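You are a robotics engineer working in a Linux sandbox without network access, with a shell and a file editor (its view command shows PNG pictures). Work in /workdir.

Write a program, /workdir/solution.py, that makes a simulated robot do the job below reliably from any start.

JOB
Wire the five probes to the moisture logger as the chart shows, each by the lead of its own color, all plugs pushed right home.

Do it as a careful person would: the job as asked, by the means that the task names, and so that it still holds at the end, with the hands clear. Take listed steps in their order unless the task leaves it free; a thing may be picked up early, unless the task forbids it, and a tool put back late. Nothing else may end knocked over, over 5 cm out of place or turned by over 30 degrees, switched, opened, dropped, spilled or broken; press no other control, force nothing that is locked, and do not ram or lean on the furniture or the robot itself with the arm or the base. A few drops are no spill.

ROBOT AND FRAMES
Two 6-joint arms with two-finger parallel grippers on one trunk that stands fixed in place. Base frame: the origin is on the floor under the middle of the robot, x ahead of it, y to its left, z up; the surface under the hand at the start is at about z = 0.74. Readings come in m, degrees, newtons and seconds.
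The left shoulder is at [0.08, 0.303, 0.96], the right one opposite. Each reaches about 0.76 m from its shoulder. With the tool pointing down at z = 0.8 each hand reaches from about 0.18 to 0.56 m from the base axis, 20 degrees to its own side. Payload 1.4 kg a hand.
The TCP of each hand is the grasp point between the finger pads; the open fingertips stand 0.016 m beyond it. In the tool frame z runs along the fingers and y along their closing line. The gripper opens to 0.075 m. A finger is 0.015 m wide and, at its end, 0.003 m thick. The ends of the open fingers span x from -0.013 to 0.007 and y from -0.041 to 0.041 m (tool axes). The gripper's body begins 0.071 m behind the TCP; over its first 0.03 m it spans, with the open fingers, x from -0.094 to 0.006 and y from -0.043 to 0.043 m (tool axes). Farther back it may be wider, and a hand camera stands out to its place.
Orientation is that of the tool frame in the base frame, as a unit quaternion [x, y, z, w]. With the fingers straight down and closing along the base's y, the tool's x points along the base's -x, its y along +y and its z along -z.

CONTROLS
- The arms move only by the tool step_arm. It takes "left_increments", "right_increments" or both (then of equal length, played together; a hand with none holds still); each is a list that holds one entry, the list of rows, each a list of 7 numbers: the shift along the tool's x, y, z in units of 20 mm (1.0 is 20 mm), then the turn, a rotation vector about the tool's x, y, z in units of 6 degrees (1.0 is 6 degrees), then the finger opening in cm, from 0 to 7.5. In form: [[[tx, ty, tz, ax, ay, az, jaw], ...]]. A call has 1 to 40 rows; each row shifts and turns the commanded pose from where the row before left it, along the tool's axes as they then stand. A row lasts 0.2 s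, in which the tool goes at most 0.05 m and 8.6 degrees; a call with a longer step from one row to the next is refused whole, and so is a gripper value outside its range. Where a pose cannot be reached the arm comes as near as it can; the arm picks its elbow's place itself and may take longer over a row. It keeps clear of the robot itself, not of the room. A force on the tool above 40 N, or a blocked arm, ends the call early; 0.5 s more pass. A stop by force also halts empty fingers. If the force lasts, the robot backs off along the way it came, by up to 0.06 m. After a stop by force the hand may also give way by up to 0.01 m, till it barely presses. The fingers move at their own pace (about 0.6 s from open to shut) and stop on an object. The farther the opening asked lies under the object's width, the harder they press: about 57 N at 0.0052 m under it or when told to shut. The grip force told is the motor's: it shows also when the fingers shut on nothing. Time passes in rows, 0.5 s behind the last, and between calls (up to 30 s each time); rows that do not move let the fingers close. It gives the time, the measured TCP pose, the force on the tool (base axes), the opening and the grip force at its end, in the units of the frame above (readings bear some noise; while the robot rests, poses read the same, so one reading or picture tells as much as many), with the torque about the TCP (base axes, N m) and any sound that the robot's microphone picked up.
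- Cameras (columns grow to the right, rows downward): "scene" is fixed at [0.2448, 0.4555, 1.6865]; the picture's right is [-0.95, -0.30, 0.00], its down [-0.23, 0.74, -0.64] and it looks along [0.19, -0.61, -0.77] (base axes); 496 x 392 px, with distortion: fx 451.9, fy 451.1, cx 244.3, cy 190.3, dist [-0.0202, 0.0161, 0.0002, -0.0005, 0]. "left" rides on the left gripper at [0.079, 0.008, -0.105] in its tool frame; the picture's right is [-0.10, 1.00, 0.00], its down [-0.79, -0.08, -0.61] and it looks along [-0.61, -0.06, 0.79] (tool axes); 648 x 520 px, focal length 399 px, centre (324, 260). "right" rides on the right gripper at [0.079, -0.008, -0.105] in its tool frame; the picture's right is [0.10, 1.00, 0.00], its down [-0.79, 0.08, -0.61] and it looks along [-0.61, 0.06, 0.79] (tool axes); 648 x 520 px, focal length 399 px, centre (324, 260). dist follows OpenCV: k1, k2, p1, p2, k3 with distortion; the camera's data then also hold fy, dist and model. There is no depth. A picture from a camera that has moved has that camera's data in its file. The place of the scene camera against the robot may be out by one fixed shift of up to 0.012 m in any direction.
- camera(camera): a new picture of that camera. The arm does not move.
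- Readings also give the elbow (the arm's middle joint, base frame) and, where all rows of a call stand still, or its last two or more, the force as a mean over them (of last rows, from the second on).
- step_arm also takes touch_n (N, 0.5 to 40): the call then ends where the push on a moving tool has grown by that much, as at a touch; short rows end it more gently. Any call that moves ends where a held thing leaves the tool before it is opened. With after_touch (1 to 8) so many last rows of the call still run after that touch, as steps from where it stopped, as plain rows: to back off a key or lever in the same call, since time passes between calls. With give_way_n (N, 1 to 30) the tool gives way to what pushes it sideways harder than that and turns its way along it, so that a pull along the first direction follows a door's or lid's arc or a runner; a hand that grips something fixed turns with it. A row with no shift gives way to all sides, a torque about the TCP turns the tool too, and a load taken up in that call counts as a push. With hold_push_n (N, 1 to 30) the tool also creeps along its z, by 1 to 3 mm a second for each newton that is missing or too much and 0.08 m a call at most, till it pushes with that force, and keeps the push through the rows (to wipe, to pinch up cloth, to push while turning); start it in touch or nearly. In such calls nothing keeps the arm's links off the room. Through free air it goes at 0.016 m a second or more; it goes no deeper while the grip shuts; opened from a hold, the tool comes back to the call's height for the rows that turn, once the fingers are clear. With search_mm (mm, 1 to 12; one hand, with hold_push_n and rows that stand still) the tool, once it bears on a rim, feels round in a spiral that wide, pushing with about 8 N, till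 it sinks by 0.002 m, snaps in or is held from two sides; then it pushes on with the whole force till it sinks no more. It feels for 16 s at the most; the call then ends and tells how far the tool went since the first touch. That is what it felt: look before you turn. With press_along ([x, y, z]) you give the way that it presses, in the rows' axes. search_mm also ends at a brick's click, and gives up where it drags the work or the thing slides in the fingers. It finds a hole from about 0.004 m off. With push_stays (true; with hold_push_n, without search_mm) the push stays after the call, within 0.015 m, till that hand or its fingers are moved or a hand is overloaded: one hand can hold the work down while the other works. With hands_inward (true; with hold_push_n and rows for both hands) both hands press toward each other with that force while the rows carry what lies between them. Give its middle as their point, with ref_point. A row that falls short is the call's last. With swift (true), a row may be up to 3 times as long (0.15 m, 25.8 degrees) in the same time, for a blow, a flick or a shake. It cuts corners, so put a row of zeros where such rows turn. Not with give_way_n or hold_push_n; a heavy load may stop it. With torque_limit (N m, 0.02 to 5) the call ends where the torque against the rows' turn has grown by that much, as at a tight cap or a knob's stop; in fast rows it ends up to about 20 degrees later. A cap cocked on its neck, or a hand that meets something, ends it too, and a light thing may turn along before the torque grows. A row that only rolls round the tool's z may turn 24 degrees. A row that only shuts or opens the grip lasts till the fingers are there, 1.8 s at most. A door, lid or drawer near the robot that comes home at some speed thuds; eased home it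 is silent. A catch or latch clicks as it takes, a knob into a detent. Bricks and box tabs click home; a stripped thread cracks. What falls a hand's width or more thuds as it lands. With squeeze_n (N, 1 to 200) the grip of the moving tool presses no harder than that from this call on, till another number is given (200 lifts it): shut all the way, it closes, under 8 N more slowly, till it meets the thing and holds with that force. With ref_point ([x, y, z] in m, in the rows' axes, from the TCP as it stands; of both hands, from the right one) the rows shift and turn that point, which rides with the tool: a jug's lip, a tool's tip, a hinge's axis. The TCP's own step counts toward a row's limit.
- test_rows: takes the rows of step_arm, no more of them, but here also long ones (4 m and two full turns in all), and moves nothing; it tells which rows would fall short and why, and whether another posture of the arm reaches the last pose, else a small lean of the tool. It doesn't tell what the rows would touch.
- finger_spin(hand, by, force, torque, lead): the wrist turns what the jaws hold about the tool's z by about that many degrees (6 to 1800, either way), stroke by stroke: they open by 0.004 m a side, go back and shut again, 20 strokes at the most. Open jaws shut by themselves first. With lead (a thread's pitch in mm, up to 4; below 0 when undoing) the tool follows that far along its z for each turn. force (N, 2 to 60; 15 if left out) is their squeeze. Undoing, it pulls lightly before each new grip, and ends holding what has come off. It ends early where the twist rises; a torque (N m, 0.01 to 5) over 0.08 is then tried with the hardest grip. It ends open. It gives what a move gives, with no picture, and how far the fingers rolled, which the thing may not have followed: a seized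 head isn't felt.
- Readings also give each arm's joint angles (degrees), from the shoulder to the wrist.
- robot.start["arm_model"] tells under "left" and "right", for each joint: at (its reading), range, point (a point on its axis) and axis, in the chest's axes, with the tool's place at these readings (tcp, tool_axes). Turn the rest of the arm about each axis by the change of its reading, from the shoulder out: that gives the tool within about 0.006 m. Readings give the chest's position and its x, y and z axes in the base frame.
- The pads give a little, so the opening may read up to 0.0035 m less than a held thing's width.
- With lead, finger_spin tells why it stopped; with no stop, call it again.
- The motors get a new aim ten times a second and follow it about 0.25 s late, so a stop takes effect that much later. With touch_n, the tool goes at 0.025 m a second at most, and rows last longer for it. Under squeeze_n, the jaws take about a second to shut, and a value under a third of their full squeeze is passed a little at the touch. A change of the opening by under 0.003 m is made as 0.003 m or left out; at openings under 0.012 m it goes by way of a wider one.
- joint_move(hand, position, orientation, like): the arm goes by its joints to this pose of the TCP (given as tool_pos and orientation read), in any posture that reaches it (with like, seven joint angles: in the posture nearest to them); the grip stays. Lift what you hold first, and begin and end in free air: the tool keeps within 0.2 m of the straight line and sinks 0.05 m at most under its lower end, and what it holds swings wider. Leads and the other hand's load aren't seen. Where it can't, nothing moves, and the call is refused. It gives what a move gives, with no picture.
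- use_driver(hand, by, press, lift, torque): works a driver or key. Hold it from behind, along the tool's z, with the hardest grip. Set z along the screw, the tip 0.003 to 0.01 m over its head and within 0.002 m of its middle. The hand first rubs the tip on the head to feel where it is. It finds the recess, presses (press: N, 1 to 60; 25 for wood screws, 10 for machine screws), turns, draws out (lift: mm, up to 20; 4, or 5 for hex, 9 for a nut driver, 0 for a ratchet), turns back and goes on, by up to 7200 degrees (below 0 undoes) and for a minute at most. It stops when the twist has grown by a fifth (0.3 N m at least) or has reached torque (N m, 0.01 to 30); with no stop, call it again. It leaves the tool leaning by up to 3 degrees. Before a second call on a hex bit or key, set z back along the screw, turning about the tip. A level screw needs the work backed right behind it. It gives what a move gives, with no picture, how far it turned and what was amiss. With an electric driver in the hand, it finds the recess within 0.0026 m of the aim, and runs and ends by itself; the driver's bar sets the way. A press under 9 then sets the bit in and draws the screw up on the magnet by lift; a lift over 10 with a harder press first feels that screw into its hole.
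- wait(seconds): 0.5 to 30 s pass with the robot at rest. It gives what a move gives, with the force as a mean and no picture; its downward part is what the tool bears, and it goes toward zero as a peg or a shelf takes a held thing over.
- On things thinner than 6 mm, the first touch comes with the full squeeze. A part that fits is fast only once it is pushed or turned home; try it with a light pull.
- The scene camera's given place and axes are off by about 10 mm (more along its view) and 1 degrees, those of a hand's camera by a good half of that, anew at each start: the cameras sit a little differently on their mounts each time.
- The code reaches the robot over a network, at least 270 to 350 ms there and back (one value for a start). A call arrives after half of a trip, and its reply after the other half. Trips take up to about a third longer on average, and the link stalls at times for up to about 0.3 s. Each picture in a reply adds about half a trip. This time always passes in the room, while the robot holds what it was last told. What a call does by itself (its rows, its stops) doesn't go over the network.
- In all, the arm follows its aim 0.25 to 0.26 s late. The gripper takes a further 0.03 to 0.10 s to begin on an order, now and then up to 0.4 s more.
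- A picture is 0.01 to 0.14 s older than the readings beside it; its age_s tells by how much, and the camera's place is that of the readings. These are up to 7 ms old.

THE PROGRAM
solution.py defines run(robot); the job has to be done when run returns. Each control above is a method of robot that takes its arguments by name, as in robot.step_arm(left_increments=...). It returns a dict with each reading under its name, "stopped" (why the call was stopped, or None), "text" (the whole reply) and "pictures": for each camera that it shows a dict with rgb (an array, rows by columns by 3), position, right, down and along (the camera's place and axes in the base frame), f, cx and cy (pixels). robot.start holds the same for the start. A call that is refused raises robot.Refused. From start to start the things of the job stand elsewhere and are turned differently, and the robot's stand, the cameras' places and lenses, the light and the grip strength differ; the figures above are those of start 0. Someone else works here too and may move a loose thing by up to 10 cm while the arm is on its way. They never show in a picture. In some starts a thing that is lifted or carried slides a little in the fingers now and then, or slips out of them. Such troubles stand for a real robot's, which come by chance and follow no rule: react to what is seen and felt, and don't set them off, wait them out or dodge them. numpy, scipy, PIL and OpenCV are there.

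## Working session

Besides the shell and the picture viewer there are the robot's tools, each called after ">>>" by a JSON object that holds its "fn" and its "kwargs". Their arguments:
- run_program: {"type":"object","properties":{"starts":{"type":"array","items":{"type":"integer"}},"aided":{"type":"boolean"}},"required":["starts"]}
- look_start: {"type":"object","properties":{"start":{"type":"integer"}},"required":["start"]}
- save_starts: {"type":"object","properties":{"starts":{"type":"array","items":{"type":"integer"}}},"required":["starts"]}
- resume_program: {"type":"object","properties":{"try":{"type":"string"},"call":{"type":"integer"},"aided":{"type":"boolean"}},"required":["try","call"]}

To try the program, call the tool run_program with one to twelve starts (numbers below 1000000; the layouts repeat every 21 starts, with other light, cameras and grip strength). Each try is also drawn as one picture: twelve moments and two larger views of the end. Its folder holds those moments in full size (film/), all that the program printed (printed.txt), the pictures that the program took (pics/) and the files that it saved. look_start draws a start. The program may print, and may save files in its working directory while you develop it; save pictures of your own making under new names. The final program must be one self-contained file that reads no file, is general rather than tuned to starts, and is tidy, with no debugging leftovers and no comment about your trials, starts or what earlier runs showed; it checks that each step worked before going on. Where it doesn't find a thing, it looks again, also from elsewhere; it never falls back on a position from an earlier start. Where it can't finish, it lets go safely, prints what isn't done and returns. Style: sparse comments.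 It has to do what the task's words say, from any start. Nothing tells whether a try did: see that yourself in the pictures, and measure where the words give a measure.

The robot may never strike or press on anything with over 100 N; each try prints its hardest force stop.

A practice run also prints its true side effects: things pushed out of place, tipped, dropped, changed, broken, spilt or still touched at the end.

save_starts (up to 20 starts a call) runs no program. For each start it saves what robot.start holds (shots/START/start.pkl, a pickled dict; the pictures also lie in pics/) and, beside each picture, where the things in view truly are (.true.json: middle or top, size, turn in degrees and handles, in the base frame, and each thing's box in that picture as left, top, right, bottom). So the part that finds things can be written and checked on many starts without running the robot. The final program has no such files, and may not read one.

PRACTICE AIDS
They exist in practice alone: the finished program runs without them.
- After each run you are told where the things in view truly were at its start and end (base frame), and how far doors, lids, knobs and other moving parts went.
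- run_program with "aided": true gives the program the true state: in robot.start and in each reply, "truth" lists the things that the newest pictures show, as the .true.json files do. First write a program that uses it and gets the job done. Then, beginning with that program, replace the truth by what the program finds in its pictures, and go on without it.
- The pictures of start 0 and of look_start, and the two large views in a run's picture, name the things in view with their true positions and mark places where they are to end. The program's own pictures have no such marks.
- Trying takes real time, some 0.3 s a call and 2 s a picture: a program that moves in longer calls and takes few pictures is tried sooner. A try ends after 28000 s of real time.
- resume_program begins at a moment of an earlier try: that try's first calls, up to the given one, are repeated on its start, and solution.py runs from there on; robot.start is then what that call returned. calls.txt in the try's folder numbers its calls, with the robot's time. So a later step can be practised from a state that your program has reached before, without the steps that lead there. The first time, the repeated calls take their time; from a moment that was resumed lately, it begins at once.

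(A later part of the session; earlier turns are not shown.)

View /workdir/runs/022_start17/film.png

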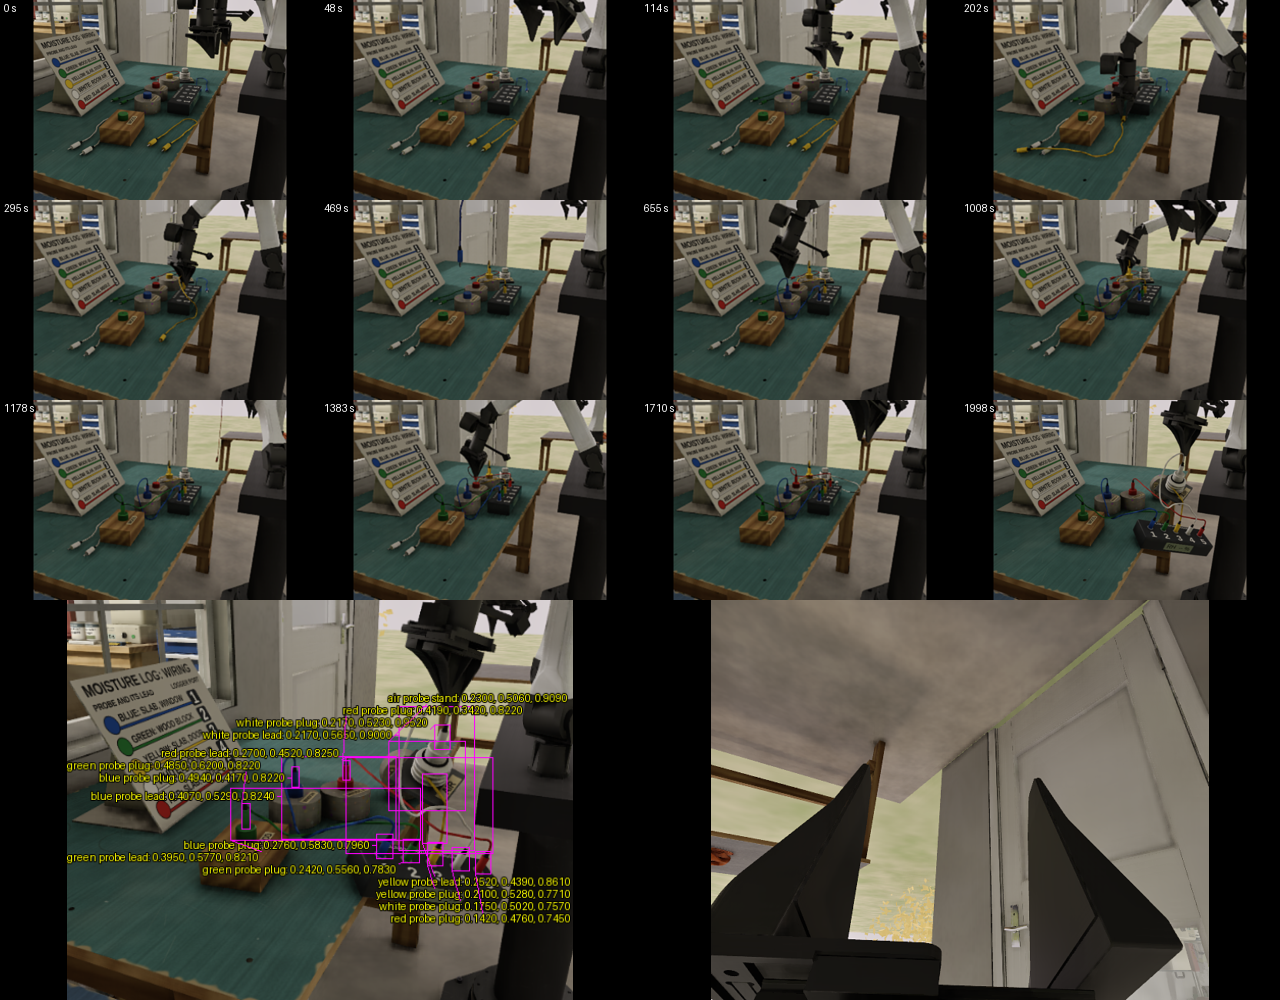

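```bash
cd /workdir; ls; wc -l src/*; cat src/core.py src/dbg.py src/view.py
```

```text
build.sh
c3.py
dev.py
dg.py
e1.py
e2.py
e3.py
e4.py
e5.py
e6.py
e7.py
e8.py
ecommon.py
ed.py
hs.py
kin.py
lg.py
m1.py
mock.py
mont.py
nv.py
obs.pkl
old
param
pics
runs
sh.py
shots
solution.py
src
start0
sv.py
t1.py
t10.py
t11.py
t12.py
t13.py
t14.py
t15.py
t16.py
t17.py
t18.py
t19.py
t2.out
t2.py
t20.py
t21.py
t22.py
t23.py
t24.py
t25.py
t26.py
t27.py
t28.py
t29.py
t3.py
t30.py
t31.py
t32.py
t33.py
t34.py
t35.py
t36.py
t37.py
t4.py
t5.py
t6.py
t7.py
t8.py
t9.py
tr.py
v
   186 src/arm.py
   248 src/bench.py
   160 src/core.py
    67 src/dbg.py
    36 src/e20.py
    41 src/e21.py
   561 src/job.py
    89 src/motion0.py
   298 src/plan.py
   322 src/see.py
   129 src/view.py
  2137 total
import collections
import functools
import itertools

import cv2
import numpy as np
from scipy.optimize import least_squares
from scipy.sparse.csgraph import dijkstra, minimum_spanning_tree
from scipy.spatial import KDTree
from scipy.spatial.transform import Rotation as Rot

UP = np.array([0.0, 0.0, 1.0])
JOINTS = [0, 1, 3, 4, 5, 6]
LAG_RISING = np.radians([0.24, 1.07, 0.72, 0.64, 0.66, 0.53])
LAG_FALLING = np.radians([-0.28, -1.06, -1.1, -0.68, -0.66, -0.58])
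BACKLASH = np.radians([0.2, 0, 0, 0, 0, 0])
STIFFNESS = np.array([80.0, 80, 80, 10, 10, 10])
# A finger in sections along the tool's z: z, x of its sloping flank, thickness.
FINGER = [(0.016, -0.004, 0.003), (0.0, -0.016, 0.006), (-0.03, -0.042, 0.016), (-0.054, -0.094, 0.028)]
FINGERTIPS = np.array([[0.0024, -0.0411, 0.016], [0.0024, 0.0411, 0.016]])

TABLE, PORT_Z, PROBE_TOP, SOCKET_Z = 0.74, 0.7853, 0.79, 0.81
PORT_PITCH, PORT_RADIUS, PORT_SETBACK, SOCKET_RADIUS = 0.0454, 0.0095, 0.004, 0.014
PLUG_RADIUS, PLUG_HALF, PIN_RADIUS, PIN_LENGTH = 0.0065, 0.0142, 0.002, 0.014
MAP_CORNER, MAP_SIZE, MAP_CELL = np.array([0.1, -1.1]), (230, 550), 0.004
CORD_RADIUS, CORD_LENGTH, LEAD_LENGTH, LANE_STEP = 0.002, 0.426, 0.53, 0.025
PINCH, LEVER, HOVER, TRAVEL_Z, HOIST_Z = np.array([-0.001, 0.0, 0.0095]), 0.033, 0.06, 0.89, 1.39
COLOURS = ("blue", "green", "yellow", "white", "red")
ENDS = ("port", "probe")

Lay = collections.namedtuple("Lay", "cost poses roll line", defaults=[None] * 3)
Grasp = collections.namedtuple("Grasp", "cost arm centre axis radius tilt opening angles which", defaults=[None] * 8)


def unit(v):
    v = np.asarray(v, float)
    return v / max(np.linalg.norm(v), 1e-12)


def norm(v):
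    return float(np.linalg.norm(v))


def turn(v):
    return cv2.Rodrigues(np.asarray(v, float))[0]


def turn_of(R):
    return Rot.from_matrix(R).as_rotvec()


def heading(deg):
    return np.array([np.cos(np.radians(deg)), np.sin(np.radians(deg)), 0.0])


def frame(z, x):
    """Axes with the given z and with x as near to the given one as can be."""
    z = unit(z)
    x = unit(x - np.dot(x, z) * z)
    return np.column_stack([x, np.cross(z, x), z])


def wrap(angle):
    return (angle + np.pi) % (2 * np.pi) - np.pi


def flat(v):
    return np.asarray(v, float) * [1, 1, 0]


def at_height(p, z):
    return flat(p) + UP * z


def lengths(v):
    return np.linalg.norm(v, axis=-1)


def other(end):
    return ENDS[end == ENDS[0]]


def shortfall(value, wanted):
    return np.maximum(wanted - value, 0)


def distances(points, others):
    return KDTree(np.vstack([*others, [9, 9, 9]])).query(points)[0]


def circle(radius, count=36):
    angle = np.linspace(0, 2 * np.pi, count, endpoint=False)
    return radius * np.column_stack([np.cos(angle), np.sin(angle), 0 * angle])


def turns(axis, angles):
    return Rot.from_rotvec(np.multiply.outer(np.atleast_1d(angles), axis)).as_matrix()


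class Kinematics:
    """A base yaw, three parallel pitch joints, a wrist yaw and a roll."""

    def __init__(self, start, side):
        model = start["arm_model"][side]
        chest = np.array(start["chest position"])
        self.at = np.radians(model["at"])[JOINTS]
        self.range = np.radians(model["range"])[JOINTS]
        self.point = np.array(model["point"])[JOINTS] + chest
        self.axis = np.array([unit(model["axis"][k]) for k in JOINTS])
        self.tcp = np.array(model["tcp"]) + chest
        self.axes = Rot.from_matrix(np.array(model["tool_axes"]).T).as_matrix()
        wrist = self.point[5] + self.axis[5] * np.dot(self.point[4] - self.point[5], self.axis[5])
        self.wrist = self.axes.T @ (wrist - self.tcp)
        outward = np.cross(self.axis[1], UP)
        self.bearing = np.arctan2(outward[1], outward[0])
        chain = np.vstack([self.point[1:4], wrist]) - self.point[0]
        chain = chain @ outward - 1j * chain[:, 2]
        self.shoulder, self.links = chain[0], np.diff(chain)
        self.range[2] = self.at[2] - np.angle(self.links[1] / self.links[0]) + 0.35, self.range[2, 1] - 0.17
        self.range[4] += 0.2, -0.2
        self.pitch = np.arctan2(-self.axes[2, 2], self.axes[:, 2] @ outward)
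        self.yaw = np.arcsin(self.axes[:, 2] @ self.axis[1])
        self.yaw_sign = np.sign(np.cross(self.axis[4], self.axes[:, 2]) @ self.axis[1])

    def forward(self, q):
        """The tool's position and axes, and a point on each joint's axis."""
        R, t = np.eye(3), np.zeros(3)
        points = np.empty((6, 3))
        for i, d in enumerate(q - self.at):
            points[i] = R @ self.point[i] + t
            R = R @ turn(self.axis[i] * d)
            t = points[i] - R @ self.point[i]
        return R @ self.tcp + t, R @ self.axes, points

    def inverse(self, p, R):
        """Joint angles for one pose or many; the elbow is straight where the arm is too short."""
        single = np.ndim(R) == 2 and np.ndim(p) == 1
        R = np.reshape(R, (-1, 3, 3))
        w = p + R @ self.wrist - self.point[0]
        R = np.broadcast_to(R, (len(w), 3, 3))
        z = R[:, :, 2]
        bearing = np.arctan2(w[:, 1], w[:, 0])
        c, s = np.cos(bearing), np.sin(bearing)
        pitch = wrap(np.arctan2(-z[:, 2], z[:, 0] * c + z[:, 1] * s) - self.pitch)
        upper, fore, last = self.links
        span = np.hypot(w[:, 0], w[:, 1]) - 1j * w[:, 2] - self.shoulder - last * np.exp(1j * pitch)
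        cosine = (abs(span) ** 2 - abs(upper) ** 2 - abs(fore) ** 2) / (2 * abs(upper * fore))
        elbow = np.arccos(np.clip(cosine, -1, 1)) - np.angle(fore / upper)
        lift = np.angle(span / (upper + fore * np.exp(1j * elbow)))
        yaw = (np.arcsin(np.clip(z[:, 1] * c - z[:, 0] * s, -1, 1)) - self.yaw) * self.yaw_sign
        swivel = wrap(bearing - self.bearing)
        rest = (turns(UP, swivel) @ turns(self.axis[1], pitch) @ turns(self.axis[4], yaw)).transpose(0, 2, 1)
        roll = Rot.from_matrix(rest @ R @ self.axes.T).as_rotvec() @ self.axis[5]
        q = np.column_stack([swivel * self.axis[0, 2], lift, elbow, pitch - lift - elbow, yaw, roll])
        q = wrap(q + self.at)
        return q[0] if single else q

    def margin(self, q):
        """Degrees to the nearest joint stop; a straight elbow and a sideways wrist count as stops."""
        return np.degrees(np.minimum(q - self.range[:, 0], self.range[:, 1] - q)).min(axis=-1)


import os, pickle, time
np.set_printoptions(precision=1,suppress=True,linewidth=250)
_LOG=open('log.txt','w') if not globals().get('OFFLINE') else None
_N=[0,0]
PARAM=eval(open('/workdir/param').read().strip() or '{}') if not globals().get('OFFLINE') else {}
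RESUME=PARAM.get('resume')
VIEWS=[]
TRUTH={}
def log(*a):
    print(*a,file=_LOG,flush=True)
class Spy:
    def __init__(s,robot): s.r=robot; s.start=robot.start; s.Refused=robot.Refused
    def __getattr__(s,name):
        def f(**k):
            _N[0]+=1
            if _N[0]>PARAM.get('limit',1500): raise SystemError('limit')
            r=getattr(s.r,name)(**k)
            if name=='step_arm': _N[1]=_N[0]
            if name=='camera' and k['camera']!='scene':
                s.last=r; TRUTH['now']=r.get('truth',[]); TRUTH['pic']=r['pictures'][k['camera']]
            return r
        return f
def trace(x,reply=None):
    if reply is None:
        x.n=_N[0]; x.truth=TRUTH.get('now'); x.picture=TRUTH.get('pic')
        VIEWS.append(dict(n=x.n,side=x.arm.side,opening=x.opening,errors=x.arm.errors.copy(),truth=x.truth,q=x.q,held=x.held,picture={k:v for k,v in x.picture.items() if k!='rgb'}))
        log(f'#{_N[0]} pic',x.arm.side,'p',x.p*1000)
    else:
        extra=[l for l in reply['text'].split('\n') if not any(w in l[:24] for w in ('t:','_tool_pos','_orientation','_ft_','_opening','_finger','_joint','_elbow','chest','_mean','joints allow','stops so')) or l.startswith('stopped')]
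        log(f'#{_N[0]}',x.side,'t',reply['t'],'p',1000*x.pose()[0],'lag',np.degrees(x.kin.inverse(*x.aim)-x.q),'F',np.array(reply[x.side+'_ft_force']),'open',round(x.opening*1000,1),reply[x.side+'_finger_force'],'elbow',reply[x.side+'_joint angles'][3],round(np.degrees(x.q[2]),1),extra or '')
def dump(job):
    pickle.dump(dict(views=VIEWS,start={k:v for k,v in job.robot.start.items()},errors={a.side:a.errors for a in job.arms},mounts={a.side:a.mount for a in job.arms},bench={k:v for k,v in job.bench.__dict__.items()}),open('state.pkl','wb'))
def true_plugs(view,colour):
    out=[]
    for t in view.truth or []:
        if t['name']==colour+' probe plug': out.append(t)
    return out
def true_held(view,colour):
    T=true_plugs(view,colour)
    if not T: return ''
    t=min(T,key=lambda t:norm(np.array(t['centre'])-view.p))
    return f"true {t['centre']} tilt {t['tilt']} yaw {t['yaw']}"
def checkpoint(job):
    log('CHECKPOINT',_N[1])
    pickle.dump(dict(start=dict(job.robot.start),n=_N[1],busy=job.busy and job.busy.side,bench=job.bench.__dict__,arms=[{k:v for k,v in a.__dict__.items() if k not in ('robot','kin')} for a in job.arms]),open(f'ck{_N[1]}.pkl','wb'))
def restore(robot):
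    S=pickle.load(open(RESUME,'rb')); spy=Spy(robot); spy.start=S['start']; job=Job(spy); _N[0]=_N[1]=S['n']
    job.bench.__dict__.update(S['bench'])
    for a,d in zip(job.arms,S['arms']):
        a.__dict__.update(d)
        if a.side==S['busy']: job.busy=a
    return job
def true_alpha(view,colour):
    T=true_plugs(view,colour)
    if not T: return ''
    t=min(T,key=lambda t:norm(np.array(t['centre'])-view.p))
    A=np.arange(-30,130,0.5); ax=np.column_stack([np.sin(np.radians(A)),0*A,np.cos(np.radians(A))])
    tilt=np.degrees(np.arccos(-(ax@view.R.T)[:,2])); tilt=np.minimum(tilt,180-tilt); e=abs(tilt-t['tilt'])
    k=[i for i in range(1,len(A)-1) if e[i]<=e[i-1] and e[i]<e[i+1] and e[i]<3]
    return 'TRUE '+'/'.join('%.0f'%A[i] for i in k)
def true_all(view,colour,job):
    T=view.truth or []
    lg=[t for t in T if 'logger' in t['name']]
    if lg and view.arm is job.nearest(job.bench.ports()[2]): TRUTH['off']=flat(job.bench.boxes()[0][0]-lg[0]['centre'])
    return 'TRUE '+' '.join(str((np.array(t['centre'])+TRUTH.get('off',0))*1000)+str(t['tilt']) for t in true_plugs(view,colour))


class View:
    """A picture of a hand camera, placed by that arm's calibration."""

    def __init__(self, picture, arm):
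        self.arm, self.q, self.opening, self.held = arm, arm.q + arm.slack, arm.opening, arm.held
        self.rgb = np.ascontiguousarray(picture["rgb"][..., :3])
        self.focal, self.centre = float(picture["f"]), np.array([picture["cx"], picture["cy"]], float)
        self.size = np.array(self.rgb.shape[1::-1])
        self.tone = np.log(cv2.GaussianBlur(self.rgb.astype(np.float32), (0, 0), 0.7) + 8)
        self.warm, self.cool = self.tone[..., 0] - self.tone[..., 1], self.tone[..., 2] - self.tone[..., 1]
        self.bright = self.tone.max(axis=2)
        self.table = (self.warm < -0.17) & (self.cool > -0.3) & (self.cool < 0.12)
        self.level = np.median(self.bright[self.table]) if self.table.any() else 4.5
        self.place()

    def place(self):
        self.p, self.R = self.arm.pose(self.q)
        self.origin, self.axes = self.arm.eye(self.p, self.R)
        hidden = np.zeros(self.rgb.shape[:2], np.uint8)
        parts = [[(x, y, z) for x in (0.007, -0.094) for y in (-0.09, 0.09) for z in (-0.054, -0.1)]]
        for sign in (-1, 1):
            cuts = [[(x, sign * (self.opening / 2 + y), z) for x in (0.007, flank) for y in (0, thick + 0.002)]
                    for z, flank, thick in FINGER]
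            parts += [a + b for a, b in zip(cuts, cuts[1:])]
        if self.held is not None:
            tip, axis = self.held[:2]
            ring = circle(1.0, 12) @ frame(axis, np.array([0.0, 1, 0])).T
            for radius, ends in ((PIN_RADIUS, (0, PIN_LENGTH)), (PLUG_RADIUS, (PIN_LENGTH, 0.06))):
                parts.append(np.vstack([tip - end * axis + radius * ring for end in ends]))
        for part in parts:
            cv2.fillConvexPoly(hidden, cv2.convexHull(np.int32(self.project(self.p + np.array(part) @ self.R.T))), 1)
        self.free = cv2.dilate(hidden, np.ones((5, 5), np.uint8)) == 0

    def project(self, points):
        c = (points - self.origin) @ self.axes
        return c[..., :2] / np.maximum(c[..., 2:], 1e-3) * self.focal + self.centre

    def rays(self, uv):
        return (np.asarray(uv, float) - self.centre) / self.focal @ self.axes[:, :2].T + self.axes[:, 2]

    def on_plane(self, uv, z):
        d = self.rays(uv)
        return self.origin + d * (z - self.origin[2]) / np.minimum(d[..., 2:], -1e-3)

    def inside(self, uv, margin=0):
        return np.all((uv >= margin) & (uv < self.size - 1 - margin), axis=-1)

    def shows(self, points):
        uv = self.project(points)
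        return self.inside(uv, 2) & (sample(self.free, uv) > 0.5)

    def shade(self, colour):
        """An image that is above zero where the picture has that colour."""
        warm, cool = self.warm, self.cool
        if colour == "white":
            terms = [0.2 - abs(warm), 0.2 - abs(cool + 0.04), self.bright - self.level - 0.2]
        else:
            terms = {"blue": [cool - 0.25], "green": [-cool - 0.3, -warm - 0.25], "red": [warm - 0.45, cool + 0.45],
                     "yellow": [-cool - 0.42, warm + 0.2, 0.27 - warm],
                     "wood": [warm - 0.15, -cool - 0.15]}[colour]
        return np.min(terms, axis=0)

    def tint(self, colour):
        """An image that goes evenly from 0 on the table to about 1 on a lead of that colour."""
        if colour == "white":
            return 0.8 * (self.bright - self.level) + 1.2 * (self.warm + 0.37)
        if colour == "red":
            return (self.warm + 0.37) / 1.4
        return (self.cool + 0.06) / {"blue": 0.65, "green": -0.55, "yellow": -0.8}[colour]

    def from_above(self, z, cell=0.001):
        """Points of a level grid under the camera, and where each lies in the picture."""
        half = 1.25 * max(self.origin[2] - z, 0.02)
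        steps = np.arange(-half, half, cell)
        points = np.dstack(np.meshgrid(steps, steps, [0.0], indexing="ij")) + at_height(self.origin, z)
        return points, self.project(points)


def camera_axes(picture):
    return Rot.from_matrix(np.column_stack([picture[k] for k in ("right", "down", "along")])).as_matrix()


def sample(image, uv):
    places = np.clip(uv, -9, 9999).astype(np.float32).reshape(-1, 2)
    grid = np.resize(places, (max(-(-len(places) // 1000), 1), 1000, 2))
    out = cv2.remap(np.float32(image), grid, None, cv2.INTER_LINEAR, borderMode=cv2.BORDER_REPLICATE)
    return out.reshape((-1,) + image.shape[2:])[:len(places)].reshape(np.shape(uv)[:-1] + image.shape[2:])


def peaks(score, least, size):
    score = np.float32(score)
    return np.nonzero((score > least) & (score == cv2.dilate(score, np.ones((size, size), np.uint8))))


def hoop(*radii):
    n = max(radii)
    kernel = np.zeros((2 * n + 1, 2 * n + 1), np.uint8)
    for radius in radii:
        kernel[tuple(np.rint(circle(radius, 24)[:, :2].T + n).astype(int))] = 1
    return kernel


def fit_outline(view, image, outline, x, spread, reaches=(6, 3, 2), least=0.1):
    """Move a model until its outline lies on edges of the image.

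    outline(x) gives points of the outline and points just outside them, where the image is lower;
    spread is how far each of the model's numbers may be off. Returns x and which points lie on an edge.
    """
    x = first = np.array(x, float)
    for reach in reaches:
        uv, outer = (view.project(points) for points in outline(x))
        normal = (outer - uv) / np.maximum(lengths(outer - uv), 1e-9)[:, None]
        steps = np.arange(-reach - 1, reach + 1.01, 0.5)
        profile = sample(image, uv[:, None] + steps[:, None] * normal[:, None])
        drop = profile[:, :-4] - profile[:, 4:]
        weight = np.maximum(drop - 0.7 * drop.max(axis=1, keepdims=True), 0) ** 2 + 1e-12
        weight *= np.abs(np.arange(drop.shape[1]) - drop.argmax(axis=1)[:, None]) <= 3
        shift = weight @ steps[2:-2] / weight.sum(axis=1)
        seen = (drop.max(axis=1) > least) & view.inside(uv, 3)
        edge = np.sum(uv * normal, axis=1) + shift

        def misses(y):
            return np.sum(view.project(outline(y)[0]) * normal, axis=1) - edge

        x = least_squares(lambda y: np.r_[misses(y)[seen], (y - first) / spread], x, x_scale=spread,
                          loss="cauchy", f_scale=max(0.6, reach / 4), max_nfev=12).x
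    return x, seen & (np.abs(misses(x)) < 1.0)
```

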